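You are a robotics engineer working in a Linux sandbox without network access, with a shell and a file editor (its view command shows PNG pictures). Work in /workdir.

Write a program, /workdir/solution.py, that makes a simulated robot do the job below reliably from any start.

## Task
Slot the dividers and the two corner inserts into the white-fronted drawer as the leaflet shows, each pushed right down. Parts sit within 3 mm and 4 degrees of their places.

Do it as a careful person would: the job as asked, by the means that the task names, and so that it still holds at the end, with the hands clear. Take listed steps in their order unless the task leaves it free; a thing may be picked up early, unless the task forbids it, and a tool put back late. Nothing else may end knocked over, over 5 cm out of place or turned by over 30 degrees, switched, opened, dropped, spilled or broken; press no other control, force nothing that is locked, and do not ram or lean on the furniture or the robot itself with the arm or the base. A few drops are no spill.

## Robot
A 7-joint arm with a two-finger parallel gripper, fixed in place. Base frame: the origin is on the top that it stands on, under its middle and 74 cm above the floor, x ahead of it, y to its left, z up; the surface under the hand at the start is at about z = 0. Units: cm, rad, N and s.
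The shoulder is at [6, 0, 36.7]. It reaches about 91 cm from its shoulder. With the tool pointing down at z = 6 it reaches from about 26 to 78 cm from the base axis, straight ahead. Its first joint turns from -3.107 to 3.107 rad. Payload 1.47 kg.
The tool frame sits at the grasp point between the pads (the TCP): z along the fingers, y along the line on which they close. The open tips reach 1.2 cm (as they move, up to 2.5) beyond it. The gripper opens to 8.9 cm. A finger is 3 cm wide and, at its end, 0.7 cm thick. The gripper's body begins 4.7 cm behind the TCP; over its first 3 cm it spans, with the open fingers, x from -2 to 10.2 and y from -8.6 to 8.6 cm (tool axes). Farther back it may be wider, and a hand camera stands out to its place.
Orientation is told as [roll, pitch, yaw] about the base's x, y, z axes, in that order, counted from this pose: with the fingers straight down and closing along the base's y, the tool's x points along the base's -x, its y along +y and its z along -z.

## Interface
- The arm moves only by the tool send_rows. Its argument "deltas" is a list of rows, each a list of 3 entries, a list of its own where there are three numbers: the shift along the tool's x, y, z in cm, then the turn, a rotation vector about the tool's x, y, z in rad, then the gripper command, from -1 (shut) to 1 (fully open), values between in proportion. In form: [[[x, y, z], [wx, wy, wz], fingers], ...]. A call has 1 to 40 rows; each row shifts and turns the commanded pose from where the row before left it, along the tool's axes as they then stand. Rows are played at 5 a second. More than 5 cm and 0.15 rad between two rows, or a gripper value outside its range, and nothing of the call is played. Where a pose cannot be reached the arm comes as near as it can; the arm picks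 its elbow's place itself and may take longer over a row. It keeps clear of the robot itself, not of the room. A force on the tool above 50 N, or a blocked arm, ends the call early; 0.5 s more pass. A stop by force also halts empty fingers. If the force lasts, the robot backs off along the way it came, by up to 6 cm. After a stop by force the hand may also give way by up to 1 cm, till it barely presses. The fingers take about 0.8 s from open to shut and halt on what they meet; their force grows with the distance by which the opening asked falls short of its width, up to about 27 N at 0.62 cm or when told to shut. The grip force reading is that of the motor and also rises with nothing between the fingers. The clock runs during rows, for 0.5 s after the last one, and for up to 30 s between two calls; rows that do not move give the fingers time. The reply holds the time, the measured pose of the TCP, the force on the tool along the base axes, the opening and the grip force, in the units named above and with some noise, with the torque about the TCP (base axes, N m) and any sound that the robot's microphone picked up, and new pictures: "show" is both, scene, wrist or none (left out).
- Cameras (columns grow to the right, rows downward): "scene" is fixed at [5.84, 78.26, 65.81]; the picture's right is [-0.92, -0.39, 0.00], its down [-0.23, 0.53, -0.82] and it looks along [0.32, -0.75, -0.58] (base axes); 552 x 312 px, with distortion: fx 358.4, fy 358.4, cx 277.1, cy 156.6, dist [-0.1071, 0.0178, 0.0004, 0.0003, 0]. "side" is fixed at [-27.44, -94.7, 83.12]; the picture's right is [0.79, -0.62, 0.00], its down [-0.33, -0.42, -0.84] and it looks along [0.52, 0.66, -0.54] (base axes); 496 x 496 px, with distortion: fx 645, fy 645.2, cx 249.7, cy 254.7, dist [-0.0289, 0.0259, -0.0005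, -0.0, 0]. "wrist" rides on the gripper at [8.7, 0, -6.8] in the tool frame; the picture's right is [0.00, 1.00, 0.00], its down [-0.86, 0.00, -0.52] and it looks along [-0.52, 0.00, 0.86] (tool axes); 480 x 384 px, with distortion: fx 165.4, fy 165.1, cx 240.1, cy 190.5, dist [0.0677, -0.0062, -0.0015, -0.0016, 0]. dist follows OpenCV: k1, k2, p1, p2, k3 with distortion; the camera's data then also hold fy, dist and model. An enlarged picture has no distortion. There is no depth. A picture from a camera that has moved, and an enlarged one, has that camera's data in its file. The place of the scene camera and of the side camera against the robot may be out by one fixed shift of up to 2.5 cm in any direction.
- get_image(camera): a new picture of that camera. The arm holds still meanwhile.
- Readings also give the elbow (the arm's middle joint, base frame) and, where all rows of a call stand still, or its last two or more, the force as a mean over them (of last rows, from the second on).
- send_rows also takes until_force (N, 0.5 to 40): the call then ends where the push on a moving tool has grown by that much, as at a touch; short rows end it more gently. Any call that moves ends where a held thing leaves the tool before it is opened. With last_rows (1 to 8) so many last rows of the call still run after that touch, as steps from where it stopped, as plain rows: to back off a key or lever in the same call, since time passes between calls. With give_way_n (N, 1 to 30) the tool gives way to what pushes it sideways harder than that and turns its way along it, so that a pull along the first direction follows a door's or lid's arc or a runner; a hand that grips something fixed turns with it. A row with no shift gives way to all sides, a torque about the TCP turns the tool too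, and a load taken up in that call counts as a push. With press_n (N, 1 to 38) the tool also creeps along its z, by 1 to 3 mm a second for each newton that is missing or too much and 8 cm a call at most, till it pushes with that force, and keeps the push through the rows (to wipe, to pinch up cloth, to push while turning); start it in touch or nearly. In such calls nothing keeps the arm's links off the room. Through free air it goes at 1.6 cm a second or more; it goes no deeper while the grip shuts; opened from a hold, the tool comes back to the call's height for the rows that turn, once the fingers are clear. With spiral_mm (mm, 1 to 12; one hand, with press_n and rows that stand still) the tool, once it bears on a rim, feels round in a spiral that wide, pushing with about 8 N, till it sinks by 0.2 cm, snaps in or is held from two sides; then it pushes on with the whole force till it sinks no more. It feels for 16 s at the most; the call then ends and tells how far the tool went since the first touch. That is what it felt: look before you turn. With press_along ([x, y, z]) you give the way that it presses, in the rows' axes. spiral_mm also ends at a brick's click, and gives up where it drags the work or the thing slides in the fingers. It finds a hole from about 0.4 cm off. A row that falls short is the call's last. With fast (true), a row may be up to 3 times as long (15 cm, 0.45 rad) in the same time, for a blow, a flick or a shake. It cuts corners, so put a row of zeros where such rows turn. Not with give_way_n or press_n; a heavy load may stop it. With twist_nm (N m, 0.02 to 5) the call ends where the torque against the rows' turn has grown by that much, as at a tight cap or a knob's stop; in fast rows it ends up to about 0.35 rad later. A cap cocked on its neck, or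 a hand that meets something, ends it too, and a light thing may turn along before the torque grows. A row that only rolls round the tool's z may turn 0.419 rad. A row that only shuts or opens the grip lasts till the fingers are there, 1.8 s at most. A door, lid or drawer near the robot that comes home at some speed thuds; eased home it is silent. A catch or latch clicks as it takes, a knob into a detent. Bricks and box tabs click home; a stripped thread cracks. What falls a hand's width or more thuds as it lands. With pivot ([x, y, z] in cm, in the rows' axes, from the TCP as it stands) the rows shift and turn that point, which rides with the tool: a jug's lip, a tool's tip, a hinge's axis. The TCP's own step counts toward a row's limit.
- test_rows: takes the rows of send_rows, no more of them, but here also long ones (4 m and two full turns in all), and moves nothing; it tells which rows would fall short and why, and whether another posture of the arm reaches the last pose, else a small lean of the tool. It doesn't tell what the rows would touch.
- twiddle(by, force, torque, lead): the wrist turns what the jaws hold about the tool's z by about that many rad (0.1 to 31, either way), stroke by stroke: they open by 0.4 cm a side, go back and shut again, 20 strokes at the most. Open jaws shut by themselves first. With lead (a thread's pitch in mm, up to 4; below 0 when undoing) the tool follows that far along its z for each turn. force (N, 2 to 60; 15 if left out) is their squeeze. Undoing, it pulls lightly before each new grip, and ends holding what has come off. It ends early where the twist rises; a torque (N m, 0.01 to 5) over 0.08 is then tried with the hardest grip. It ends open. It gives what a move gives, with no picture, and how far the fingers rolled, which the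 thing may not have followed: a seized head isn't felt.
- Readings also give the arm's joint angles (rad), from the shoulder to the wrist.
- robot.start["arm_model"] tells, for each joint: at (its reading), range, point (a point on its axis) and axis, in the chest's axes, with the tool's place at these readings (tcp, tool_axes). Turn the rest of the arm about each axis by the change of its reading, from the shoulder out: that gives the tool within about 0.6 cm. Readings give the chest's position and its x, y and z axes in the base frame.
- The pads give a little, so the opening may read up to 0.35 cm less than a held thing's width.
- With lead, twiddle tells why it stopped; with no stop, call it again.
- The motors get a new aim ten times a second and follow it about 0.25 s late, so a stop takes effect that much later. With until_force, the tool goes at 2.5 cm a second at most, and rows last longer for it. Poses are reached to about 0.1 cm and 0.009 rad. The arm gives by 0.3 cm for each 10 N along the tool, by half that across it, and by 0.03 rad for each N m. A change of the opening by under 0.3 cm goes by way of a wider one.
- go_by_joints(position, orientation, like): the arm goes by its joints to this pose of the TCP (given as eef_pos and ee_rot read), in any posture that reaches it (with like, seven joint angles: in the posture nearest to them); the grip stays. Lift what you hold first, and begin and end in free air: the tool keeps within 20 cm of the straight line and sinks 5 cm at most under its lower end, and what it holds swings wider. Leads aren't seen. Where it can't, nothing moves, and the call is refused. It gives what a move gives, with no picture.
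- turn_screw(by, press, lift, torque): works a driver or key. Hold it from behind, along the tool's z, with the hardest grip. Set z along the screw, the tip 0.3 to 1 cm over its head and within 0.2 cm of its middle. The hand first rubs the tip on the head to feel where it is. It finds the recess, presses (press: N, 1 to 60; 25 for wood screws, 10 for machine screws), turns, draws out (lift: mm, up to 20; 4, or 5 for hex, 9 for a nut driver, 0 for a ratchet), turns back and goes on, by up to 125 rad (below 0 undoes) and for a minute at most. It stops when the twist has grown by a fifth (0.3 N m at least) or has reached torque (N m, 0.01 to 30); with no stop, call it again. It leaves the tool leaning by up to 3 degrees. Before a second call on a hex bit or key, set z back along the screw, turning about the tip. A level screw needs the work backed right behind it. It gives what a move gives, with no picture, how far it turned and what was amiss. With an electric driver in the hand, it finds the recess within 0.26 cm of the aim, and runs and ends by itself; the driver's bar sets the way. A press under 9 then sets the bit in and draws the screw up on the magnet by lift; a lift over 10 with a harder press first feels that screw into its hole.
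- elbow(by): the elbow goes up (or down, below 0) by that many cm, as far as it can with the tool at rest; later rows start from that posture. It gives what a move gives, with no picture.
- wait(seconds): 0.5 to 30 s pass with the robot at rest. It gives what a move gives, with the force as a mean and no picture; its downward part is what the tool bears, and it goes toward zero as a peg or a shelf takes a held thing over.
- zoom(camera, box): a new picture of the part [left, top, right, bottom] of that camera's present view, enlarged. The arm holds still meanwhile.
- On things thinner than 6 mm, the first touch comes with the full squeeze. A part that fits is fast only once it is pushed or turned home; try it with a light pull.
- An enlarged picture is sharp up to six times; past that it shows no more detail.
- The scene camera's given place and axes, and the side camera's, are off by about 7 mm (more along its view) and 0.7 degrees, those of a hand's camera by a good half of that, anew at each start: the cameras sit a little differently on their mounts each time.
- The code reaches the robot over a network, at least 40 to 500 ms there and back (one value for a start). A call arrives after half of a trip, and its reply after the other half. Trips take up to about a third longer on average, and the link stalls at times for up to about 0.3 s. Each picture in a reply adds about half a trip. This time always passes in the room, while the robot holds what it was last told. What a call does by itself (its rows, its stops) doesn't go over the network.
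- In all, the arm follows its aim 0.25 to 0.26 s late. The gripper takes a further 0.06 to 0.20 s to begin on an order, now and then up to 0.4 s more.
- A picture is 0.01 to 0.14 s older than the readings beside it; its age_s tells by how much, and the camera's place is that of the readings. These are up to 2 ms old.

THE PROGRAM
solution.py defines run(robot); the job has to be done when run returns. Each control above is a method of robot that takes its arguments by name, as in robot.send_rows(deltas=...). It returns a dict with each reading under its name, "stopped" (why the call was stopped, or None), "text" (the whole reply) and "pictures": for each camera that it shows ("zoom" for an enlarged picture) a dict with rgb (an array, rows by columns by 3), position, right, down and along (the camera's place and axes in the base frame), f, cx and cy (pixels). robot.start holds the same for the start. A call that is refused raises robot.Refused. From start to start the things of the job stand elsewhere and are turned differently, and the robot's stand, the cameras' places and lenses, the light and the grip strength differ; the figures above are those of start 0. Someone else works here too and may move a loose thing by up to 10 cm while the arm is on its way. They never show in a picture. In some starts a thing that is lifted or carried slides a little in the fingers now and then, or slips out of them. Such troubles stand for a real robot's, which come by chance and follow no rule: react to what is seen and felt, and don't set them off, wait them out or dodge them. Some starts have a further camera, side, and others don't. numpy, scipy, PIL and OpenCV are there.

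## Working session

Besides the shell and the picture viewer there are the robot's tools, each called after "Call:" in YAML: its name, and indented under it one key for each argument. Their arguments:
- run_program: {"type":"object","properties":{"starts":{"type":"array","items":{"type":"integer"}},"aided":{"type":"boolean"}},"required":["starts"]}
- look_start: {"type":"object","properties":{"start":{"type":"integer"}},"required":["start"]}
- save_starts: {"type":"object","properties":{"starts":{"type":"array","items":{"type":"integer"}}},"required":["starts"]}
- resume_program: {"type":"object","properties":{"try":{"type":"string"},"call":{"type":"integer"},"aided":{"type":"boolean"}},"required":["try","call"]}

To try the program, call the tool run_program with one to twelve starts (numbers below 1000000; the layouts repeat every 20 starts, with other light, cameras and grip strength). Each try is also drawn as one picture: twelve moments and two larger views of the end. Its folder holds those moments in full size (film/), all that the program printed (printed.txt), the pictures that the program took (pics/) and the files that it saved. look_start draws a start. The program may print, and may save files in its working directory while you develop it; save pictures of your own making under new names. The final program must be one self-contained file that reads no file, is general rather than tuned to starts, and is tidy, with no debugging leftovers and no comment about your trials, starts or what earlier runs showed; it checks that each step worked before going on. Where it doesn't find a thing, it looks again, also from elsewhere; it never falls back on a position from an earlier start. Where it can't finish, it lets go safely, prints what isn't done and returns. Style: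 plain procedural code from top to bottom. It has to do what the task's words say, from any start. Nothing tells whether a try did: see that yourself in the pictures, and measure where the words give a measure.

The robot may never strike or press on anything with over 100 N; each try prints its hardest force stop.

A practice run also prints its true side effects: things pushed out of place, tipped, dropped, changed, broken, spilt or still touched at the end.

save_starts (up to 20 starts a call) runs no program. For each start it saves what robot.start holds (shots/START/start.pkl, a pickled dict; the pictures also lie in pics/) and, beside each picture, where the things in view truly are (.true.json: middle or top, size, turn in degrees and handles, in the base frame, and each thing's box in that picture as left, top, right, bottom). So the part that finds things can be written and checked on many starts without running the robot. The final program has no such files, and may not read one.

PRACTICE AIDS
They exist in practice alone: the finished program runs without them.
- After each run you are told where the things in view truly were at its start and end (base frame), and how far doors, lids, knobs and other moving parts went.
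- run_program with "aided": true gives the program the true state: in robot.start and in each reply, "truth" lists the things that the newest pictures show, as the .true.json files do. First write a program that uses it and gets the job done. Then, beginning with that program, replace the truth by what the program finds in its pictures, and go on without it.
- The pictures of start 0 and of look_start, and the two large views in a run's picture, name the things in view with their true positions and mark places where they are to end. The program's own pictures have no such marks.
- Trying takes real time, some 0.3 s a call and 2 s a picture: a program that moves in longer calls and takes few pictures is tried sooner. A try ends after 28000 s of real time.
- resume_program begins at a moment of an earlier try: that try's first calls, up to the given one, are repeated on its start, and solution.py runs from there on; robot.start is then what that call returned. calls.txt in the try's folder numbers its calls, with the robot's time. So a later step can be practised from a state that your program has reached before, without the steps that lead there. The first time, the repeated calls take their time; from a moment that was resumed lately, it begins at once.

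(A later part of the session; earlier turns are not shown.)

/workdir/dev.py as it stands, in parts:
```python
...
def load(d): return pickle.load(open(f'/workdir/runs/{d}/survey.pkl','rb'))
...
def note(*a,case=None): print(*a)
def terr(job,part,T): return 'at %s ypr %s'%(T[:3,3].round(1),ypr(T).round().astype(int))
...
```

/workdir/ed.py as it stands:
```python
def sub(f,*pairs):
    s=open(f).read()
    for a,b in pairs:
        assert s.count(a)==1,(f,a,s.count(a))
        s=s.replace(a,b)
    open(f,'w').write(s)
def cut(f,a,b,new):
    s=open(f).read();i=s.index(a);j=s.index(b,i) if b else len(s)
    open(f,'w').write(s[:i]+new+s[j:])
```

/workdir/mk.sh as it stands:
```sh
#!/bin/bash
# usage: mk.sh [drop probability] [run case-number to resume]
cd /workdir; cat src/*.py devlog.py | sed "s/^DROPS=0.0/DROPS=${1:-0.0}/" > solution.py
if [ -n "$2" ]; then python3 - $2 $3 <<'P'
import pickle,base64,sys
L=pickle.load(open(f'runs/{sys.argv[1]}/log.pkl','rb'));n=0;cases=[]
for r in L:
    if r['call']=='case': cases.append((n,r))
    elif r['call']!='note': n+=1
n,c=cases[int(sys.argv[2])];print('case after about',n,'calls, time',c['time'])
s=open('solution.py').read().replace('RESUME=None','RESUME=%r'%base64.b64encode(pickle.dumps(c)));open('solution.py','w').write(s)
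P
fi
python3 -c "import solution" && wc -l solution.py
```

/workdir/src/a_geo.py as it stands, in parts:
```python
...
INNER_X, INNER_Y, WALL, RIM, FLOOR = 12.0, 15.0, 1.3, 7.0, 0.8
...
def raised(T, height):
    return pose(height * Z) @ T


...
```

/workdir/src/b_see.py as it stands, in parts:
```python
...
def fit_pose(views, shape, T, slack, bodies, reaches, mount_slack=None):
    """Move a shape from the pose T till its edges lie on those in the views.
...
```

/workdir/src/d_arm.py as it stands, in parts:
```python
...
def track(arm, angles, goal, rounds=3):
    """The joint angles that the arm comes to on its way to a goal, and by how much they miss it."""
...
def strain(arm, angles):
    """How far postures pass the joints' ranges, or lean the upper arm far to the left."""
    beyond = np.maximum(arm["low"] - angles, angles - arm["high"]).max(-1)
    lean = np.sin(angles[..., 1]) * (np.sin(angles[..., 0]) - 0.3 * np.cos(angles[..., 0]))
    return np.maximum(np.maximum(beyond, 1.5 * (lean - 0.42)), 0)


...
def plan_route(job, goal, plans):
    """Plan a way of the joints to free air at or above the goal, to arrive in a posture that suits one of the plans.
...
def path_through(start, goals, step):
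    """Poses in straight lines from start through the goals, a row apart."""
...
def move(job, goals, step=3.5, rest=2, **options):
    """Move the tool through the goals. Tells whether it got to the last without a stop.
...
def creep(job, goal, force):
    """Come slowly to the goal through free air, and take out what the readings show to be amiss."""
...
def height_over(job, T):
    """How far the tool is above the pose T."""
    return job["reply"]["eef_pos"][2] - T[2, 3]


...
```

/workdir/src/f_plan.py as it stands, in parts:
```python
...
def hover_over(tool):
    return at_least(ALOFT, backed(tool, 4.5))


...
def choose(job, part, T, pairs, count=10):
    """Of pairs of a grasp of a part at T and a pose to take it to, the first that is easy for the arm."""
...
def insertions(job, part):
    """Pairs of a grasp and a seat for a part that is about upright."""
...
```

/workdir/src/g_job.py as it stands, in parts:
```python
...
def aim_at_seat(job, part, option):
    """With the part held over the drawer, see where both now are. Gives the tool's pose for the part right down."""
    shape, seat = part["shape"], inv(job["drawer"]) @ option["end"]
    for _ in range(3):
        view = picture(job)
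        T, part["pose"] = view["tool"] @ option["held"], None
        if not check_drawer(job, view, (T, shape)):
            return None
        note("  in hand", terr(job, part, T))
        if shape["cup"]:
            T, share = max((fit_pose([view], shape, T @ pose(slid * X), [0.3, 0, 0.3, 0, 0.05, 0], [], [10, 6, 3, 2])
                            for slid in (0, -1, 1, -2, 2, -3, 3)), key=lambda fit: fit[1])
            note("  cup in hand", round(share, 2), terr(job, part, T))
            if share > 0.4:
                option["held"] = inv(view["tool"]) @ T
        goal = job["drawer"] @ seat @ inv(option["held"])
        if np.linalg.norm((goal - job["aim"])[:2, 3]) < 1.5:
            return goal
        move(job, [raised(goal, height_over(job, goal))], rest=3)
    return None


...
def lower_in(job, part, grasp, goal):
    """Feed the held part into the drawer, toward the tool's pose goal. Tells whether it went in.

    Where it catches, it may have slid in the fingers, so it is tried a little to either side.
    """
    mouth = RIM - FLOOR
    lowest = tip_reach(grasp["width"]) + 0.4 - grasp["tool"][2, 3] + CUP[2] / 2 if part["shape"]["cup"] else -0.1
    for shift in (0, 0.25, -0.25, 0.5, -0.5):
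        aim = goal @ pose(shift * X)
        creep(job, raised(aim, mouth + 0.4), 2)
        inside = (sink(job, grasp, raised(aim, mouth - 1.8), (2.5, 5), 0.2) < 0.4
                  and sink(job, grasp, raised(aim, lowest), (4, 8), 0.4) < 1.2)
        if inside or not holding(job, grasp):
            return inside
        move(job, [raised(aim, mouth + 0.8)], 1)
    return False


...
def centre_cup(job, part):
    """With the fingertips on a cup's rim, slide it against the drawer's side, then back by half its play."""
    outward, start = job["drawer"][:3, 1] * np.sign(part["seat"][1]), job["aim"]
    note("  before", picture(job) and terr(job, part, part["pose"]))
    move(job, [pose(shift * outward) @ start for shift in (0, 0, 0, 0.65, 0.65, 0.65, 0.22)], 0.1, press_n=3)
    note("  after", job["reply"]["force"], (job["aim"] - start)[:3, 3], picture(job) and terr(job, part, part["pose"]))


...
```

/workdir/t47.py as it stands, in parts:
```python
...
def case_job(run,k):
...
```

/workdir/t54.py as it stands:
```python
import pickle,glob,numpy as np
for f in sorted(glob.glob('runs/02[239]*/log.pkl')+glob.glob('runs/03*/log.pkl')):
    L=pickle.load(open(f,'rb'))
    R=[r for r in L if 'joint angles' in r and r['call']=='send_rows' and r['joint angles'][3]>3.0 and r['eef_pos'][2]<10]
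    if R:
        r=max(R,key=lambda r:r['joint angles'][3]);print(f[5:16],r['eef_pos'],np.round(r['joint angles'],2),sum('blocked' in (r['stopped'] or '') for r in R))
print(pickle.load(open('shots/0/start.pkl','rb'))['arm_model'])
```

```bash
cd /workdir && mkdir -p old/src030 && cp src/*.py old/src030/ && python3 - <<'E'
from ed import *
sub('src/g_job.py',
("0.65, 0.65, 0.65, 0.22)","0.65, 0.65, 0.65, 0.3)"),
('''        if shape["cup"]:
            T, share = max(''','''        if shape["cup"]:
            unmoved = fit_pose([view], shape, T, [0.1, 0, 0.1, 0, 0.01, 0], [], [3, 2])[1]
            T, share = max('''),
('''            note("  cup in hand", round(share, 2), terr(job, part, T))
            if share > 0.4:''','''            note("  cup in hand", round(unmoved, 2), round(share, 2), terr(job, part, T))
            if share > max(0.4, unmoved + 0.15):'''),
('''    mouth = RIM - FLOOR
''','''    mouth = clear = RIM - FLOOR
'''),
("creep(job, raised(aim, mouth + 0.4), 2)","creep(job, raised(aim, clear + 0.4), 2)"),
("(4, 8), 0.4) < 1.2)","(4, 8), 0.4) < 2.2)"),
('''        move(job, [raised(aim, mouth + 0.8)], 1)
''','''        clear = max(clear, height_over(job, aim))
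        move(job, [raised(aim, clear + 0.8)], 1)
'''))
E
OMP_NUM_THREADS=1 timeout 500 python3 t54.py | cut -c1-150; cat src/f_plan.py
```

```text
022_start33 [28.34, 3.42, 8.46] [-0.39 -0.07  0.67  3.08  0.35  0.13  1.5 ] 2
022_start35 [28.34, 3.3, 9.61] [-0.06 -0.15  0.28  3.09  0.22  0.2   1.58] 0
022_start36 [28.39, 3.24, 9.63] [-0.35 -0.16  0.66  3.08  0.48  0.22  1.41] 2
022_start37 [28.3, -1.71, 9.64] [-0.52 -0.17  0.62  3.09  0.47  0.22  1.2 ] 2
022_start38 [28.31, 3.39, 9.62] [ 0.06 -0.15  0.13  3.1   0.1   0.19  1.66] 0
022_start39 [28.33, -6.67, 8.83] [-0.31 -0.07  0.03  3.07  0.    0.14  1.28] 0
022_start41 [18.59, 7.17, 7.63] [ 2.66 -0.18 -1.7   3.05  1.96 -0.19 -1.  ] 0
022_start43 [28.34, -1.61, 9.62] [-0.52 -0.17  0.62  3.09  0.48  0.22  1.19] 2
022_start44 [28.45, 8.36, 9.63] [ 0.28 -0.11  0.1   3.05  0.06  0.2   1.88] 0
023_start34 [28.32, 3.25, 9.62] [ 0.18 -0.15 -0.06  3.1  -0.05  0.19  1.74] 0
023_start41 [28.45, -6.61, 9.62] [-0.26 -0.12 -0.04  3.07 -0.02  0.2   1.3 ] 0
023_start45 [28.35, -6.71, 9.63] [-0.6  -0.13  0.4   3.07  0.25  0.2   1.12] 0
023_start46 [28.35, 3.33, 9.64] [ 0.18 -0.15 -0.05  3.1  -0.04  0.19  1.75] 0
023_start47 [28.31, 3.26, 9.64] [ 0.14 -0.15  0.    3.1   0.02  0.19  1.7 ] 0
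023_start49 [28.4, -3.11, 9.64] [ 0.79 -0.26 -1.22  3.04 -0.9   0.31 -1.12] 0
023_start50 [28.37, -6.62, 9.63] [-0.55 -0.13  0.34  3.07  0.22  0.2   1.14] 0
023_start51 [28.25, 3.29, 9.62] [ 0.06 -0.15  0.12  3.1   0.1   0.19  1.66] 0
023_start52 [28.39, 6.71, 8.04] [ 0.24 -0.02  0.06  3.06  0.    0.09  1.86] 0
023_start53 [28.3, 3.4, 9.62] [ 0.19 -0.15 -0.05  3.1  -0.04  0.19  1.74] 0
029_start80 [28.29, -3.1, 9.62] [ 0.   -0.15 -0.2   3.1  -0.16  0.19 -1.6 ] 0
029_start81 [28.33, -6.83, 9.61] [-0.2  -0.13 -0.12  3.07 -0.07  0.19  1.31] 0
029_start82 [28.38, -3.09, 9.63] [ 0.04 -0.15 -0.25  3.09 -0.19  0.2  -1.59] 0
029_start83 [28.38, -1.72, 9.63] [-0.06 -0.15 -0.03  3.1  -0.02  0.19  1.5 ] 0
029_start84 [28.32, 8.47, 9.63] [ 0.27 -0.11  0.12  3.06  0.06  0.2   1.89] 0
029_start85 [28.39, -6.61, 9.65] [-0.23 -0.13 -0.08  3.07 -0.05  0.2   1.32] 0
030_start86 [28.34, 3.45, 9.63] [-0.07 -0.15  0.31  3.09  0.23  0.2   1.57] 0
030_start87 [28.4, 3.31, 9.63] [ 0.12 -0.15  0.03  3.1   0.04  0.19  1.69] 0
030_start90 [28.29, -6.69, 9.63] [-0.26 -0.13 -0.05  3.08 -0.04  0.19  1.3 ] 0
030_start91 [28.24, 3.22, 9.63] [ 0.12 -0.15  0.04  3.1   0.04  0.19  1.68] 0
030_start92 [28.42, -8.15, 9.64] [-0.04 -0.12 -0.38  3.05 -0.21  0.2  -1.78] 0
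030_start93 [28.28, 3.24, 9.63] [ 0.14 -0.15  0.    3.1   0.01  0.19  1.7 ] 3
030_start94 [28.26, 1.71, 9.44] [ 0.32 -0.15 -0.35  3.1  -0.28  0.19  1.83] 0
030_start95 [28.24, 3.32, 9.65] [ 0.18 -0.15 -0.05  3.1  -0.04  0.19  1.74] 0
030_start96 [28.34, 3.4, 9.63] [ 0.17 -0.15 -0.03  3.1  -0.03  0.2   1.74] 0
030_start97 [28.4, -1.66, 9.63] [-0.1  -0.15  0.03  3.1   0.02  0.2   1.48] 0
{'at': [1.29329, -0.51644, -0.75677, 2.22721, -0.35762, 1.32156, -2.44468], 'range': [[-3.05433, 3.05433], [-2.02458, 2.05949], [-3.05433, 3.05433], [


# ---------------------------------------------------------------- planning
# A grasp holds "tool", the tool's pose in the part's frame as the fingers come round it, "held", the part's pose in
# the tool's frame once they have shut, and their "opening" and "width" before and after.

def room(tools, opening, bodies, stride=1):
    """The least gap between the hand and the bodies at each of the tool's poses."""
    return clearance(carry(np.array(tools), hand_points(opening)[::stride]), bodies).min(1)


def hand_fits(tools, opening, bodies, stride=1):
    """At which of the tool's poses the hand keeps off the bodies. Its tips may just touch what is under them."""
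    return room(raised(np.array(tools), 0.2), opening, bodies, stride) > 0.17


def hover_over(tool):
    return at_least(ALOFT, backed(tool, 4.5))


def can_reach(tool, grasp, bodies):
    """Whether the hand has room to come to this pose of the tool, and to open and shut there."""
    way = path_through(tool, [backed(tool, 4.5), hover_over(tool)], 1.0)
    return hand_fits([tool], grasp["width"], bodies).all() and hand_fits(way, grasp["opening"], bodies).all()


def fits_at(shape, T, bodies):
    return clearance(carry(raised(T, 0.2), shape["points"]), bodies).min() > 0.03


def usual_grasps(part):
    """Grasps by which a part can go straight into the drawer, the best first."""
    _, b, c = part["shape"]["half"]
    extra, depths = (1.8, (0.3, -0.9)) if part["shape"]["cup"] else (1.2, (0.7,))
    spots = [(x, 0, c - depth) for x in HANDLES[part["kind"]] for depth in depths]
    tools = [(rank, hand_pose(spot, yaw)) for rank, spot in enumerate(spots) for yaw in (0, PI)]
    return [dict(tool=tool, held=inv(tool), opening=2 * b + extra, width=2 * b, cost=rank) for rank, tool in tools]


def other_grasps(job, shape, T, count=150):
    """Grasps from all sides of a part that lies as in the pose T. The surer ones cost less."""
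    rng, grasps = job["rng"], []
    for side in pose(turn=Rotation.create_group("O").as_rotvec()):
        a, b, c = np.round(np.abs(side[:3, :3].T) @ shape["half"], 2)
        up = np.clip((T @ side)[2, :3], -1, 1)
        if 2 * b > OPEN - 1.5 or up[2] < -0.15 or abs(up[1]) > (1 if b < 1 else 0.8):
            continue
        for opening in np.minimum(2 * b + np.array([1.0, 1.8, 2.8]), OPEN):
            x = rng.uniform(-1, 1, count) * max(a - 1.0, 0.5)
            depth = np.exp(rng.uniform(np.log(0.45 if c < 1 else 1.2), np.log(3.0), count))
            pitch = np.arctan2(-up[0], abs(up[2]) + 0.1) * rng.choice([1, 1, 0.5, 0], count)
            pitch = np.clip(pitch + rng.normal(0, 0.45, count) * (rng.random(count) < 0.5), -0.85, 0.85)
            roll = np.clip(-np.arcsin(up[1]) * rng.choice([1, 1, 0.5, 0], count), -0.5, 0.5)
            inner = np.minimum(depth / 2, c)
            places = np.stack([x, 0 * x, c - inner], 1)
            advance = pose(np.outer(depth - inner + b * np.abs(np.sin(roll)) - tip_reach(2 * b), Z))
            tools = side @ hand_pose(places, 0, pitch, roll) @ advance
            held = inv(tools if c < 1 else side @ hand_pose(places, 0, pitch, 0) @ advance)
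            play, slant = room(tools, opening, [block(np.eye(4), shape)], 3), slant_of(T @ tools)
            costs = (0.7 * slant ** 2 + 0.8 * abs(roll) + 0.04 * abs(x) + 0.08 * cramp(job["arm"], T @ tools)
                     - 0.6 * np.log(np.minimum(depth, 2.2)) - 0.8 * play)
            grasps += [dict(tool=tools[k], held=held[k], opening=opening, width=2 * b, cost=costs[k])
                       for k in np.flatnonzero((play > 0.25) & (slant < 1.2))]
    return grasps


def sift(grasps, T, bodies):
    """The grasps of a part at the pose T for which, at a first look, the hand has room."""
    for key in ("width", "opening"):
        sizes, tools = np.array([grasp[key] for grasp in grasps]), np.array([grasp["tool"] for grasp in grasps])
        keep = np.zeros(len(grasps), bool)
        for size in set(sizes):
            keep[sizes == size] = hand_fits(T @ tools[sizes == size], size, bodies, 7)
        grasps = [grasp for grasp, fits in zip(grasps, keep) if fits]
    return grasps


def elsewhere(part, T):
    """Whether the pose T is another place for a part than its present one, or has another side up."""
    return part["pose"] is None or np.linalg.norm((T - part["pose"])[:3, 2:] * [3, 1]) > 1


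def upright_places(job, part):
    """Other poses in which a part would stand ready to go into the drawer: a divider in a rack, a cup on the board."""
    shape, bodies = part["shape"], obstacles(job, part)
    homes = [other["home"] for other in job["parts"] if other["home"] is not None
             and not (shape["cup"] or other["shape"]["cup"]) and other["shape"]["half"][0] > shape["half"][0] - 3.1]
    spots = [carry(job["board"], [x, y, 0]) for x in (-2, 8, -10) for y in (-39, 39)]
    places = ([turned(home, turn * Z) for home in homes for turn in (0, PI)]
              or [standing(job, shape, spot, yaw) for spot in spots for yaw in np.arange(4) * PI / 2])
    return [T for T in places if elsewhere(part, T) and fits_at(shape, T, bodies)
            and any(can_reach(T @ grasp["tool"], grasp, bodies) for grasp in usual_grasps(part))]


def resting_places(job, part):
    """Lists of poses to set a part down in: first upright, then such that further grasps can set it upright.

    Those are, for a cup, on its side, and for a divider, flat on a wall of the drawer or about to topple over.
    """
    shape, upright = part["shape"], upright_places(job, part)
    if shape["cup"]:
        lying = [raised(T, shape["half"][k] - shape["half"][2]) @ pose(turn=PI / 2 * axis)
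                 for T in upright for k, axis in ((1, X), (0, Y))]
        return upright, [T for T in lying if T[:3, 2] @ unit(T[:3, 3]) < -0.5]
    walls = ((3.2, INNER_Y + 0.7, 0), (3.2, -INNER_Y - 0.7, 0), (INNER_X + 0.65, 0, PI / 2))
    on_wall = [job["drawer"] @ pose([x, y, RIM + THICK / 2], (yaw + turn) * Z) @ pose(turn=PI / 2 * X)
               for x, y, yaw in walls for turn in (0, PI)]
    on_wall = [T for T in on_wall if elsewhere(part, T)]
    onward = [choose(job, part, T, regrasps(job, part, T, other_grasps(job, shape, T), upright), 3) for T in on_wall]
    costs = [option["cost"] + option["effort"] if option else np.inf for option in onward]
    on_wall = [T @ pose(turn=turn * Z) for T, cost in zip(on_wall, costs) for turn in (0, PI)
               if cost < min(costs) + 0.5]
    spots = ((-0.8, 25, 1), (-0.8, 28, 1), (-0.8, 34, -1), (-7, 34, -1), (-7, 37, -1))
    toppling = [job["board"] @ pose([x, side * y, 2.9], 2.25 * side * way * X)
                for side in (-1, 1) for x, y, way in spots]
    return upright, on_wall, toppling


def missed(part, tool):
    """Whether the hand has twice failed to move the part from about this pose."""
    near = 0.7 * len(part["misses"])
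    return sum(np.linalg.norm((tool - T)[:3, 3]) < near and tool[:3, 2] @ T[:3, 2] > 0.97 for T in part["misses"]) > 1


def can_set_down(shape, grasp, end, bodies):
    tool = end @ inv(grasp["held"])
    return slant_of(tool) < 1.0 and fits_at(shape, end, bodies) and can_reach(tool, grasp, bodies)


def carry_plans(shape, grasp, start, end, spare=0.0):
    """Lists of the tool's poses that take a part from start up, turn it, and take it across and down to the end."""
    grip, reach = inv(grasp["held"]), shape["half"][0]
    spot = [np.clip(start[0, 3], 15 + reach, 55 - reach), start[1, 3], 0]
    first, second = (pose(spot - T[:3, 3]) @ T for T in (start, end))
    points = np.vstack([shape["points"], carry(grip, hand_points(grasp["width"]))])
    plans = []
    for way in ways(first, second):
        path = np.array(path_through(raised(start, -start[2, 3]), [first, *way, raised(end, -end[2, 3])], 3.0))
        height = max(CARRY_HEIGHT + spare - carry(path, points)[..., 2].min(), start[2, 3] + 1.5)
        plans.append([start @ grip, *(raised(path, height) @ grip), end @ grip])
    return plans


def choose(job, part, T, pairs, count=10):
    """Of pairs of a grasp of a part at T and a pose to take it to, the first that is easy for the arm."""
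    options = []
    for grasp, end in islice(pairs, count):
        plans = carry_plans(part["shape"], grasp, T, end)
        cost = plan_route(job, hover_over(T @ grasp["tool"]), plans)[2]
        if cost < 2:
            options.append(dict(grasp, end=end, plans=plans, effort=cost))
        if cost < 0.5:
            break
    return min(options, key=lambda option: option["effort"], default=None)


def insertions(job, part):
    """Pairs of a grasp and a seat for a part that is about upright."""
    T, bodies = part["pose"], obstacles(job, part)
    for grasp in sorted(usual_grasps(part), key=lambda grasp: grasp["cost"] + 0.1 * abs(yaw_of(T @ grasp["tool"]))):
        if tilt_of(T) < 0.45 and can_reach(T @ grasp["tool"], grasp, bodies) and not missed(part, T @ grasp["tool"]):
            inward = (job["drawer"] - seats_of(job, part)[0])[:3, 3] if part["shape"]["cup"] else X + 0.1 * Y
            yield grasp, max(seats_of(job, part), key=lambda seat: (seat @ grasp["tool"])[:3, 0] @ inward)


def regrasps(job, part, T, grasps, ends):
    """Pairs of one of the grasps of a part at the pose T, and one of the ends that it can be set down in.

    The first pair has the nearest end. Later ones spread over the others, which the arm may reach more easily.
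    """
    bodies, ends = obstacles(job, part), np.reshape(ends, (-1, 4, 4))
    grasps = [grasp for grasp in grasps if not missed(part, T @ grasp["tool"])]
    slants = np.array([slant_of(ends @ inv(grasp["held"])).min(initial=PI) for grasp in grasps])
    grasps = [grasps[k] for k in np.argsort([grasp["cost"] for grasp in grasps] + 0.7 * slants ** 2) if slants[k] < 1.0]
    uses = np.zeros(len(ends))
    for grasp in sift(grasps, T, bodies)[:60]:
        if can_reach(T @ grasp["tool"], grasp, bodies):
            costs = [np.linalg.norm((end - T)[:3, 3]) + 5 * abs(yaw_of(end @ inv(grasp["held"]))) for end in ends]
            for k in np.argsort(costs + 100 * uses):
                if can_set_down(part["shape"], grasp, ends[k], bodies):
                    uses[k] += 1
                    yield grasp, ends[k]
                    break


def plan_regrasp(job, part, T, grasps, places):
    """A way to move a part from the pose T to one of its resting places, if there is one."""
    for ends in places[:3 if tilt_of(T) > 2 else 2]:
        if option := choose(job, part, T, regrasps(job, part, T, grasps, ends)):
            return option
    return None


def handier_twin(job, part):
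    """A part of the same kind that can go into the drawer first, with this one lying neither in its way nor on it."""
    points = carry(part["pose"], part["shape"]["points"])
    inside = job["drawer"], np.array([box([-INNER_X - 0.8, -INNER_Y - 0.8, 0], [INNER_X + 0.8, INNER_Y + 0.8, 40])])
    for twin in job["parts"]:
        if twin["kind"] == part["kind"] and twin["seat"] is None and twin["settled"]:
            a, b, c = twin["shape"]["half"]
            above = twin["pose"], np.array([box([-a, -b, c - 0.3], [a, b, 40])])
            bodies = obstacles(job, twin)
            free = any(can_reach(twin["pose"] @ grasp["tool"], grasp, bodies) for grasp in usual_grasps(twin))
            if free and clearance(points, [inside, above]).min() > 0:
                return twin
    return None


def pushes(job, shape, T, way, count=8000):
    """Poses of the shut hand just behind a part that is to slide along a way, the surer ones first."""
    rng, heading = job["rng"], pose(T[:3, 3], np.arctan2(way[1], way[0]) * Z)
    points = carry(inv(heading) @ T, shape["points"])
    rear = points[points[:, 0] < points[:, 0].min() + 2.5]
    quarters = rng.integers(4, size=count)
    tips = rng.uniform(rear.min(0) - [0, 1.6, 0.8], rear.max(0) + [0, 1.6, -0.3], (count, 3))
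    tips[:, 0] = rear[:, 0].min() - np.where(quarters % 2, 0.75, 1.55) - rng.uniform(0.3, 1.0, count)
    pitch, roll = rng.normal(0, 0.3, (2, count)) * (rng.random((2, count)) < 0.4)
    tools = backed(hand_pose(tips, quarters * PI / 2, pitch, roll), tip_reach(0))
    before, later = (clearance(carry(inv(pose(ahead * X) @ tools), rear), [(np.eye(4), hand_boxes(0))]).min(1)
                     for ahead in (0, 1.5))
    costs = (0.3 * (abs(tips[:, 1]) + tips[:, 2] + cramp(job["arm"], heading @ tools))
             + abs(pitch) + abs(roll) + 2 * later)
    return heading @ tools[[k for k in np.argsort(costs) if before[k] > 0.35 and later[k] < -0.3]]


def perches(job, shape, T, way, count=600):
    """Poses of the shut hand with its tips on top of a part that is to be dragged along a way, the surer ones first."""
    rng, points = job["rng"], carry(T, cover_boxes(shape["boxes"], 0.4))
    spots = (points[rng.integers(len(points), size=count)] + rng.normal(0, 0.5, (count, 3))) * [1, 1, 0]
    tools = hand_pose(spots, np.arctan2(way[1], way[0]) + rng.integers(4, size=count) * PI / 2)
    heights = points[:, 2] * np.all(np.abs(carry(inv(tools), points)[..., :2]) < [1.5, 0.7], -1)
    tops = heights.max(1)
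    touching = (heights > tops[:, None] - 0.3).sum(1) * (tops > 0)
    tools[:, 2, 3] = tops + tip_reach(0)
    costs = 0.2 * np.linalg.norm((spots - T[:3, 3])[:, :2], axis=1) - np.log(touching + 1) - 1.5 * tops
    return tools[[k for k in np.argsort(costs) if touching[k] > 3]]


def is_flat(part):
    return abs(part["pose"][2, 1]) > 0.9 and not part["shape"]["cup"]


def slides(job, part):
    """Shifts by which a part can slide, the shorter ones first, each with the pose that it would then have.

    A divider that lies flat may climb onto the rails on its way.
    """
    shape, T, bodies = part["shape"], part["pose"], obstacles(job, part)
    level = turned(T, np.cross(T[:3, 1] * np.sign(T[2, 1]), Z))
    angles = [yaw + k * PI / 2 for yaw in (yaw_of(job["drawer"]), yaw_of(T)) for k in range(4)]
    angles = angles[:4] if abs(np.sin(2 * (angles[4] - angles[0]))) < 0.05 else angles
    for distance in (*np.arange(2, 8), *np.arange(8, 20, 1.5)):
        for angle in angles:
            way = np.array([np.cos(angle), np.sin(angle), 0])
            path = pose(np.outer(np.arange(0, distance + 0.1, 0.5), way))
            path[:, 2, 3] = 0.1 + np.minimum(np.arange(len(path)) * 0.12, 0.9) * is_flat(part)
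            clashes = (clearance(carry(path @ T, shape["points"]), bodies) < -0.05).sum(1)
            ends = [pose(distance * way) @ T]
            if is_flat(part):
                ends[:0] = [pose(distance * way + (job["board"] - T)[2, 3] * Z + z * Z) @ level for z in (0.3, 1.3)]
            x, y, _ = (inv(job["board"]) @ ends[0])[:3, 3]
            if clashes.max() <= clashes[0] + 2 and abs(x + 0.8) < 16.5 and abs(y) < 42:
                yield distance * way, next((end for end in ends if fits_at(shape, end, bodies)), ends[-1])


def plan_stroke(job, part, shift, drag):
    """Where to put the shut fingers to drag a part by a shift, or else to push it, if they have room."""
    shape, T, bodies, way = part["shape"], part["pose"], obstacles(job, part), unit(shift)
    tools, shift = (perches(job, shape, T, way), shift) if drag else (pushes(job, shape, T, way), shift + 0.7 * way)
    for tool in tools[hand_fits(tools, 0, bodies, 3)][:30] if len(tools) else []:
        stroke = path_through(hover_over(tool), [backed(tool, 4.5), tool, pose(shift) @ tool], 1.0)
        free = not missed(part, tool) and hand_fits(stroke, 0, bodies).all()
        if free and plan_route(job, stroke[0], [stroke])[2] < 1:
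            return dict(tool=tool, shift=shift, drag=drag)
    return None


def plan_shove(job, part, grasps, places):
    """A stroke that slides a part to where it can be grasped, else one that tips it over, else any that moves it."""
    T, options, tried = part["pose"], list(slides(job, part)), []
    means = (True, False) if is_flat(part) else (False,)
    for shift, end in options:
        if all(unit(shift) @ way < 0.999 for way in tried) and plan_regrasp(job, part, end, grasps, places):
            tried.append(unit(shift))
            if stroke := next(filter(None, (plan_stroke(job, part, shift, drag) for drag in means)), None):
                return stroke
    shifts = [shift for shift, _ in options[:14]]
    tries = [(4 * unit(shift), True) for shift in shifts[:4]
             if abs(unit(shift) @ T[:3, 1]) > 0.9 and not part["shape"]["cup"]]
    tries += [(shift, drag) for shift in job["rng"].permutation(shifts) for drag in means]
    return next(filter(None, (plan_stroke(job, part, *each) for each in tries)), None)
```

```bash
cd /workdir && python3 - <<'E'
import pickle,glob,numpy as np
L=pickle.load(open('runs/030_start93/log.pkl','rb'))
ks=[k for k,r in enumerate(L) if 'blocked' in (r.get('stopped') or '')]
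for r in L[ks[0]-22:ks[-1]+12]:
    if r['call']=='note': print('   ',r['text'][:140])
    elif 'eef_pos' in r: print(r['call'],r['time'],r['eef_pos'],np.round(r['joint angles'],2),(r['stopped'] or '')[:60])
E
```

```text
zoom 500.8 [45.98, -39.08, 20.49] [-1.66  1.05  1.23  1.51 -0.72  1.41 -1.96] 
      search 0 0.81 0.6 at [ 43.2 -36.1   3.7] ypr [0 1 0] err [ 0.   -0.11  0.03] true yaw 0 tilt 0 500.8
      neighbour 0.76 at [ 44.  -41.2   3.8] ypr [0 0 0] err [ 0.02 -0.04  0.06] true yaw 0 tilt 0
go_by_joints 510.5 [43.62, -37.69, 17.14] [-1.77  1.06  1.28  1.73 -0.92  1.32 -1.02] 
go_by_joints 512.6 [42.79, -36.19, 16.01] [-1.9   1.11  1.39  1.95 -1.18  1.25 -0.06] 
send_rows 515.0 [42.79, -36.2, 16.0] [-1.89  1.11  1.39  1.95 -1.18  1.26 -0.06] 
      hover 0.62 515.0 slant 1.0 grasp [-0.5   0.    2.05] 0.6 1.7999999999999998 to [28.33  2.74  4.5 ]
send_rows 518.4 [42.74, -36.09, 10.17] [-1.85  1.18  1.27  1.95 -1.28  1.17 -0.03] 
send_rows 521.4 [42.64, -36.0, 5.79] [-1.82  1.24  1.19  1.93 -1.36  1.11 -0.  ] 
send_rows 523.4 [42.64, -36.03, 5.8] [-1.82  1.24  1.19  1.93 -1.36  1.11 -0.  ] 
send_rows 525.2 [42.63, -36.12, 7.24] [-1.83  1.21  1.21  1.94 -1.33  1.13 -0.02] 
send_rows 534.1 [28.17, 3.4, 15.62] [-0.3  -0.61  0.64  3.07  0.59  0.67  1.33] 
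elbow 535.3 [28.17, 3.4, 15.61] [-0.23 -0.59  0.55  3.08  0.51  0.65  1.39] 
         ! elbow 535.3 [28.17, 3.4, 15.61] F [0.1, 0.2, 0.4] op 0.59  ['row 1'] []
get_image 535.3 [28.17, 3.4, 15.61] [-0.23 -0.59  0.55  3.08  0.51  0.65  1.39] 
      drawer [-0.01 -0.01] 0.01 0.76
      in hand at [28.2  2.8 13.6] ypr [-90   0   0] err [-0.03  0.02  0.06] true yaw -90 tilt 0
send_rows 538.6 [28.15, 3.43, 13.06] [-0.24 -0.43  0.58  3.09  0.53  0.48  1.38] 
send_rows 539.8 [28.3, 3.41, 13.08] [-0.25 -0.42  0.58  3.08  0.53  0.47  1.38] 
send_rows 543.0 [28.35, 3.42, 10.95] [-0.28 -0.26  0.61  3.08  0.52  0.32  1.38] 
      sink 2.5 0.0 [0.02, 0.01, 0.01]
send_rows 545.4 [28.36, 3.42, 8.54] [-0.38 -0.08  0.67  3.08  0.4   0.13  1.46] stopped in row 8: the arm was blocked (arm near the robot's 
         ! send_rows 545.4 [28.36, 3.42, 8.54] F [-0.4, -0.1, 0.0] op 0.59 stopped in row 8: the arm was blocked (arm near the robot's body); th
send_rows 546.6 [28.38, 3.44, 8.35] [-0.4  -0.06  0.68  3.08  0.37  0.12  1.48] stopped in row 3: the arm was blocked (arm near the robot's 
         ! send_rows 546.6 [28.38, 3.44, 8.35] F [0.2, -0.2, 0.1] op 0.59 stopped in row 3: the arm was blocked (arm near the robot's body); the
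      sink 8 1.9 [-0.03, 0.02, 0.05]
send_rows 549.0 [28.29, 3.31, 13.61] [-0.25 -0.46  0.58  3.08  0.53  0.51  1.38] 
send_rows 550.4 [28.33, 3.03, 13.19] [-0.26 -0.43  0.58  3.08  0.52  0.48  1.36] 
send_rows 553.8 [28.26, 3.11, 11.0] [-0.28 -0.27  0.61  3.09  0.52  0.32  1.37] 
      sink 2.5 0.05 [-0.02, 0.0, 0.0]
send_rows 556.0 [28.31, 3.11, 9.23] [-0.34 -0.13  0.64  3.08  0.47  0.19  1.4 ] stopped in row 7: the force on the tool changed by as much a
send_rows 557.4 [28.34, 3.15, 8.96] [-0.37 -0.11  0.66  3.08  0.43  0.16  1.43] stopped in row 3: the force on the tool changed by as much a
      sink 8 2.51 [0.02, -0.01, -0.01]
send_rows 559.6 [28.24, 3.08, 13.64] [-0.25 -0.46  0.57  3.09  0.52  0.51  1.38] 
send_rows 561.2 [28.27, 3.54, 13.17] [-0.25 -0.43  0.59  3.08  0.53  0.48  1.39] 
send_rows 564.6 [28.29, 3.61, 11.08] [-0.28 -0.28  0.62  3.08  0.52  0.33  1.4 ] 
      sink 2.5 0.13 [-0.03, 0.07, 0.0]
send_rows 566.3 [28.26, 3.5, 10.09] [-0.3  -0.2   0.64  3.09  0.5   0.25  1.41] stopped in row 4: the force on the tool changed by as much a
send_rows 568.0 [28.24, 3.4, 9.04] [-0.35 -0.12  0.66  3.08  0.44  0.17  1.44] stopped in row 5: the arm was blocked (arm near the robot's 
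         ! send_rows 568.0 [28.24, 3.4, 9.04] F [-0.5, -0.1, -0.2] op 0.59 stopped in row 5: the arm was blocked (arm near the robot's body); th
      sink 8 2.59 [0.01, 0.01, 0.01]
send_rows 570.2 [28.34, 3.58, 13.52] [-0.24 -0.45  0.59  3.08  0.52  0.5   1.4 ] 
send_rows 571.8 [28.34, 2.84, 13.19] [-0.27 -0.43  0.58  3.09  0.52  0.48  1.38] 
send_rows 575.2 [28.4, 2.8, 10.97] [-0.3  -0.27  0.61  3.09  0.5   0.31  1.38] 
      sink 2.5 0.02 [0.0, 0.0, 0.0]
send_rows 577.5 [28.34, 2.9, 8.8] [-0.38 -0.1   0.66  3.08  0.41  0.15  1.44] stopped in row 8: the force on the tool changed by as much a
send_rows 578.8 [28.33, 2.87, 8.71] [-0.39 -0.09  0.66  3.08  0.4   0.14  1.45] stopped in row 2: the force on the tool changed by as much a
      sink 8 2.26 [0.01, 0.01, 0.01]
send_rows 581.0 [28.34, 2.91, 13.52] [-0.26 -0.45  0.58  3.08  0.52  0.5   1.38] 
send_rows 582.8 [28.38, 3.84, 13.15] [-0.25 -0.42  0.6   3.08  0.53  0.48  1.41] 
```

```bash
cd /workdir && python3 - <<'E'
from ed import *
sub('src/d_arm.py',
('''    """How far postures pass the joints' ranges, or lean the upper arm far to the left."""''',
 '''    """How far postures pass the joints' ranges, lean the upper arm far left, or roll it with the elbow folded tight."""'''),
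('''    return np.maximum(np.maximum(beyond, 1.5 * (lean - 0.42)), 0)
''','''    roll = np.maximum(angles[..., 3] - 2.85, 0) * np.abs(angles[..., 2])
    return np.maximum(np.maximum(beyond, 1.5 * (lean - 0.42)), 0) + 1.5 * roll
'''))
E
cat t47.py; cat src/e_world.py
```

```text
# replay planning for a logged case: t47.py RUN_startN caseNo
from dev import *
def case_job(run,k):
    cache=f'/tmp/{run}.cases'
    if not os.path.exists(cache):
        L=pickle.load(open(f'runs/{run}/log.pkl','rb'));out=[];last=None
        for r in L:
            if 'joint angles' in r: last={k:v for k,v in r.items() if k not in('pictures','truth')}
            if r['call']=='case': out.append((r,last))
        pickle.dump(out,open(cache,'wb'))
    c,last=pickle.load(open(cache,'rb'))[k]
    s=pickle.load(open('shots/0/start.pkl','rb'))
    job=dict(reply=last,aim=tool_of(last),arm=arm_model(s),board=c['board'],drawer=c['drawer'],rng=np.random.default_rng(0),shunned=[],parts=[dict(p,shape=SHAPES[p['kind']]) for p in c['parts']])
    part=job['parts'][c['index']];part['pose']=c['T'];return job,part
def show(job,part):
    t0=time.time();P=resting_places(job,part);G=other_grasps(job,part['shape'],part['pose'])
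    print('==',part['kind'],part['pose'][:3,3].round(1),ypr(part['pose']).round(),'places',[len(p) for p in P],round(time.time()-t0,1))
    o=choose(job,part,part['pose'],insertions(job,part)) or plan_regrasp(job,part,part['pose'],G,P)
    if o:
        t=part['pose']@o['tool'];e=o['end']@inv(o['held'])
        print('  grasp',o['tool'][:3,3].round(1),o['width'],o['opening'],'slant',np.degrees(PI-tilt_of(t)).round(),'yaw',ypr(t)[0].round(),'-> end',o['end'][:3,3].round(1),ypr(o['end']).round(),'slant',np.degrees(PI-tilt_of(e)).round(),'cost',round(o['effort'],2))
    else:
        print('  twin',handier_twin(job,part) is not None);o=plan_shove(job,part,G,P);print('  shove',o and {k:((v[:3,3].round(1),ypr(v).round()) if k=='tool' else v) for k,v in o.items()})
    print('  time',round(time.time()-t0,1))
if __name__=='__main__':
    for k in sys.argv[2:]: show(*case_job(sys.argv[1],int(k)))


# ---------------------------------------------------------------- what is where

class Stuck(Exception):
    """The job can't go on."""


DRAWER_SLACK = [0.5, 0.5, 0, 0, 0, 0.03]  # how far the drawer may shift and turn between two looks
SURVEY = [  # places, yaws, pitches and rolls of the hand in the drawer's frame
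    ([-2, -40, 19], 0, 0.3, 0), ([5, -26, 18], 0, 0.45, 0), ([0, -10, 17], 0, 0.15, -0.4),
    ([3, 0, 18], -PI / 2, 0.5, 0), ([3, 0, 18], PI / 2, 0.2, 0),
    ([0, 10, 17], 0, 0.15, 0.4), ([5, 26, 18], 0, 0.45, 0), ([-2, 40, 19], 0, 0.3, 0)]


def known(job, but=None):
    """The drawer and the parts whose places are known, as (pose, shape)."""
    return [(job["drawer"], SHAPES["drawer"])] + [
        (part["pose"], part["shape"]) for part in job["parts"] if part is not but and part["pose"] is not None]


def solids(things):
    return [(T, shape["boxes"]) for T, shape in things]


def block(T, shape):
    """A thing as a body to keep off, with a cup's hollow filled."""
    return T, np.array([box(-CUP / 2, CUP / 2)]) if shape["cup"] else shape["boxes"]


def racks(job):
    """The rails that the dividers stand between, as bodies."""
    rails = []
    for part in job["parts"]:
        if not part["shape"]["cup"] and part["home"] is not None:
            a, _, h = part["shape"]["half"]
            pair = [box([-0.8 * a, 0.4 * side, -h], [0.8 * a, 1.2 * side, 1 - h]) for side in (-1, 1)]
            rails.append((part["home"], np.array(pair)))
    return rails


def ground(job):
    """The board and the table as a body."""
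    return job["board"], np.array([box([-17.8, -44, -2], [16.2, 44, 0]), box([-60, -90, -20], [60, 90, -BOARD_TOP])])


def obstacles(job, but):
    """All that the hand must keep off, other than one part, as bodies."""
    tray = job["board"], np.array([box([-30, 45.8, -1], [30, 80, 5]), box([-30, 50, -1], [30, 80, 14])])
    leaflet = job["board"] @ pose([17.8, 0, -BOARD_TOP], 0.45 * Y), np.array([box([0, -22, 0], [8, 22, 30])])
    stand = np.eye(4), np.array([box([-20, -18, 0], [12, 18, 11]), box([-5, -8, 0], [13, 8, 45])])
    return [block(*thing) for thing in known(job, but)] + racks(job) + [ground(job), tray, leaflet, stand]


def standing(job, shape, place, yaw):
    """The pose of a part that stands on the board at a place."""
    return pose([place[0], place[1], job["board"][2, 3] + shape["half"][2]], yaw * Z)


def seats_of(job, part):
    """The poses that a part may have in the drawer."""
    x, y, yaw = part["seat"]
    turns = [0] if part["kind"] in ("medium", "short") else [0, PI]
    return [job["drawer"] @ pose([x, y, FLOOR + part["shape"]["half"][2]], (yaw + turn) * Z) for turn in turns]


def move_drawer(job, T):
    """Note a new pose of the drawer, which takes the fitted parts along."""
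    for part in job["parts"]:
        if part["fitted"]:
            part["pose"] = T @ inv(job["drawer"]) @ part["pose"]
    job["drawer"] = T


def overview(job, y):
    """Find the drawer in a picture from high above, looking from other places too if need be."""
    for shift in (0, -14, 14, -28):
        view = look(job, hand_pose([38, y + shift, 32], 0, 0.3))
        T, share = search_drawer(view, job["rng"])
        note("overview", T[:3, 3], round(share, 2))
        if share > 0.3:
            return view, pose([T[0, 3], T[1, 3], job["board"][2, 3]], yaw_of(T) * Z)
    raise Stuck("the drawer can't be found")


def find_drawer_again(job):
    """Bring the drawer's pose up to date, as it stands loose on the board."""
    move_drawer(job, overview(job, job["drawer"][1, 3])[1])


def survey_views(job):
    return [look(job, job["board"] @ hand_pose(*stop)) for stop in SURVEY]


def survey(job):
    """Look the board over: find the drawer, correct the camera's mount by it, and find the parts."""
    go_by_joints(job, hand_pose([38, 0, 32], 0, 0.3), [0, -0.8, 0, 2.8, 0, 0.9, 0])
    view, job["board"] = overview(job, 0)
    views = [view] + survey_views(job)
    job["drawer"], share = fit_pose(views, SHAPES["drawer"], job["board"], [1, 1, 0.3, 0, 0, 0.05], [],
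                                    [12, 8, 5, 3, 2, 1.5], [0.5, 0.5, 0.5, 0.01, 0.01, 0.01])
    if share < 0.5:
        raise Stuck("the drawer doesn't look as it should")
    job.update(board=job["drawer"], mount=inv(view["given"]) @ view["camera"], light=board_tones(views, job["drawer"]))
    note("drawer", job["drawer"][:3, 3], np.degrees(yaw_of(job["drawer"])), round(share, 2))
    for colour, breadth in (("orange", 1), ("walnut", 2), ("teal", 1), ("white", 1)):
        parts = [part for part in job["parts"] if part["shape"]["colour"] == colour]
        for part, T in zip(parts, find_standing(job, views, parts, breadth)[1]):
            part.update(pose=T, home=T, settled=T is not None)
            note("found", part["kind"], T is not None and terr(job, part, T))


def standing_fits(job, views, part):
    """The different places at which the views show a part standing, as (how well, pose), the best first."""
    fits = []
    for start in search_part(job, views, part, True):
        if all(np.linalg.norm((start - T)[:3, 3]) > 1.5 for _, T in fits):
            T, share = refine(job, views, part, start, True)
            score = evidence(job, views, part, T)
            if score > 0.3 and share > 0.45:
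                fits.append((score + share, T))
    return sorted(fits, key=lambda fit: -fit[0])


def find_standing(job, views, parts, breadth):
    """Find standing parts, each with those before it set aside. Gives how well they fit in all, and their poses.

    So many places are tried for the first, as two dividers in a line look much like a longer one.
    """
    if not parts:
        return 0, []
    outcomes = []
    for value, T in standing_fits(job, views, parts[0])[:breadth] or [(0, None)]:
        parts[0].update(pose=T, home=T)
        total, poses = find_standing(job, views, parts[1:], 1)
        outcomes.append((value + total, [T] + poses))
        note("  outcome", parts[0]["kind"], round(value, 2), round(value + total, 2), T is not None and T[:2, 3])
    parts[0].update(pose=None, home=None)
    return max(outcomes, key=lambda outcome: outcome[0])


def refine(job, views, part, T, level, reaches=(6, 4, 3, 2)):
    """Fit a part to the views from the pose T, if level as standing on the board. Also gives the share of edges."""
    slack = [0.5, 0.5, 0, 0, 0, 0.05] if level else [0.5, 0.5, 0.5, 0.2, 0.08, 0.08]
    start = standing(job, part["shape"], T[:2, 3], yaw_of(T)) if level else T
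    return fit_pose(views, part["shape"], start, slack, solids(known(job, part)) + racks(job), reaches)


def evidence(job, views, part, T):
    backdrops = [backdrop(job, view, part) for view in views]
    gaps = clearance(carry(T, part["shape"]["points"]), solids(known(job, part)) + racks(job) + [ground(job)], 3.0)
    return (part_score(views, backdrops, part["shape"], T[None], 1) - unrest(gaps[None]))[0]


def confirm(job, views, part):
    """Bring the pose of a standing part up to date. Tells whether the last of the views shows it there."""
    T, share = refine(job, views, part, part["pose"], True)
    score = evidence(job, views[-1:], part, T)
    note("  confirm", len(views), round(score, 2), round(share, 2), terr(job, part, T))
    part["settled"] = (share > 0.42 and score > 0.2) if part["shape"]["cup"] else (share > 0.52 and score > -0.45)
    if part["settled"]:
        part["pose"] = T
    return part["settled"]


def lookouts(job, spot):
    """Poses of the hand for looking at a spot from four sides."""
    middle = job["board"][1, 3]
    side = 1 if spot[1] < middle else -1
    for x, y, yaw in ((-4, 9, 0), (1, -10, 0), (-9, 3, -PI / 2), (10, -3, PI / 2)):
        y = np.clip(spot[1] + side * y, middle - 50, middle + 42)
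        x = np.clip(spot[0] + x, max((30 if yaw else 35) - 0.3 * abs(y), 24), 46)
        yield hand_pose([x, y, ALOFT + 1.5], side * yaw, 0.3)


def identify(job, part, views, closeups):
    """The pose that suits a part best, whichever way it lies, with the share of its edges found and its score."""
    shape = part["shape"]

    def polish(T, level=False):
        T, share = refine(job, closeups, part, refine(job, views, part, T, level, (3, 2))[0], level, (4, 3, 2))
        return T, share, evidence(job, views + closeups, part, T)

    def best(fits):
        return max(fits, key=lambda fit: fit[1] + 2 * fit[2])

    fit = best(polish(T) for upright, count in ((True, 2), (False, 4))
               for T in search_part(job, views, part, upright)[:count])
    turns = Rotation.create_group("O" if shape["cup"] else "D2").as_rotvec()
    fit = best([fit] + [polish(fit[0] @ pose(turn=turn)) for turn in turns])
    if tilt_of(fit[0]) < 0.2 and abs(fit[0][2, 3] - job["board"][2, 3] - shape["half"][2]) < 0.5:
        level = polish(fit[0], True)
        if level[1] > fit[1] - 0.06 and level[2] > fit[2] - 0.1:
            return level
    return fit


def check_neighbours(job, part, views):
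    """Bring the loose parts around a stray one up to date, as it may have knocked them."""
    points = carry(part["pose"], part["shape"]["points"])
    for other in job["parts"]:
        loose = other["seat"] is None and other["pose"] is not None
        if loose and clearance(points, [block(other["pose"], other["shape"])], 6.0).min() < 5:
            foot = pose(-other["shape"]["half"][2] * Z)
            starts = [other["pose"] @ foot @ pose(turn=lean * X) @ inv(foot) for lean in (0, -0.24, 0.24)]
            T, share = max((refine(job, views, other, T, False) for T in starts), key=lambda fit: fit[1])
            note("  neighbour", round(share, 2), terr(job, other, T))
            if share > 0.45 and np.linalg.norm((T - other["pose"])[:3, 3]) > 0.3:
                other.update(pose=T, settled=tilt_of(T) < 0.05)


def locate(job, part):
    """Find a part: where it stood, else around where it was last, else anywhere. Gives pictures of it."""
    spot = (job["aim"] if part["pose"] is None else part["pose"])[:3, 3]
    if part["settled"]:
        views = [look(job, next(lookouts(job, spot)))]
        if confirm(job, views, part):
            return views
    part["pose"], guesses = None, []
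    for attempt in range(7):
        spot = np.array([spot[0], spot[1], min(spot[2], RIM)])
        views, closeups = [], []
        for tool in lookouts(job, spot + job["rng"].uniform(-3, 3, 3) * (attempt > 0)):
            views.append(look(job, tool))
            closeups.append(closeup(job, views[-1], spot, min(part["shape"]["half"][0] + 4, 13)))
        T, share, score = identify(job, part, views, closeups)
        note("  search", attempt, round(score, 2), round(share, 2), terr(job, part, T), job["reply"]["time"], case=(job, part, T))
        doubt = 0.03 * attempt
        sure = min(share, score) > 0.3 - doubt and share + score > 1 - 2.4 * doubt
        if sure and np.linalg.norm(T[:3, 3] - spot) < 4.5:
            part.update(pose=T, settled=tilt_of(T) < 0.001)
            check_neighbours(job, part, views + closeups)
            return views
        guesses.append(T)
        if score < 0.35 or attempt % 3 == 2:
            views += survey_views(job)
            guesses += [search_part(job, views, part, upright)[0] for upright in (True, False)]
            T = max(guesses, key=lambda T: evidence(job, views, part, T))
        spot = T[:3, 3]
    raise Stuck(f"the {part['kind']} part can't be found")


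def check_drawer(job, view, held):
    """Bring the drawer's pose up to date by a picture from just above it. Tells whether the picture shows it."""
    bodies = solids(known(job)[1:] + [held])
    T, share = fit_pose([view], SHAPES["drawer"], job["drawer"], DRAWER_SLACK, bodies, [6, 3, 2, 1.5])
    if share < 0.4:
        T = search_drawer(view, job["rng"])[0]
        T = pose([T[0, 3], T[1, 3], job["board"][2, 3]], yaw_of(T) * Z)
        T, share = fit_pose([view], SHAPES["drawer"], T, DRAWER_SLACK, bodies[-1:], [6, 3, 2, 1.5])
    note("  drawer", (T - job["drawer"])[:2, 3], np.degrees(yaw_of(T)).round(2), round(share, 2))
    if share > 0.4:
        move_drawer(job, T)
    return share > 0.4
```

```bash
cd /workdir && cat > t58.py <<'E'
from t47 import *
import sys
cs=None
job,part=case_job('030_start93',0)
n=len(pickle.load(open('/tmp/030_start93.cases','rb')))
for k in range(n):
    job,part=case_job('030_start93',k)
    if part['kind']!='short': continue
    o=choose(job,part,part['pose'],insertions(job,part))
    if not o: print(k,None);continue
    goal=hover_over(part['pose']@o['tool'])
    route,plan,c=plan_route(job,goal,o['plans'])
    a=route[-1][None]
    for g in path_through(goal,plan,2.0): a,_=track(job['arm'],a,g)
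    print(k,part['pose'][:3,3],round(c,2),route[-1].round(2),a.round(2))
E
OMP_NUM_THREADS=1 timeout 300 python3 t58.py; ./mk.sh
```

```text
0 [ 43.204 -36.107   3.731] 0.65 [-0.64  0.37 -0.17  2.08  0.09  0.71 -0.87] [[ 0.21  0.08 -0.    3.06 -0.   -0.    1.78]]
1 [ 44.115 -36.073   3.697] 0.67 [-0.62  0.38 -0.17  2.07  0.1   0.7  -0.87] [[ 0.21  0.08 -0.    3.06  0.01 -0.    1.77]]
1848 solution.py
```

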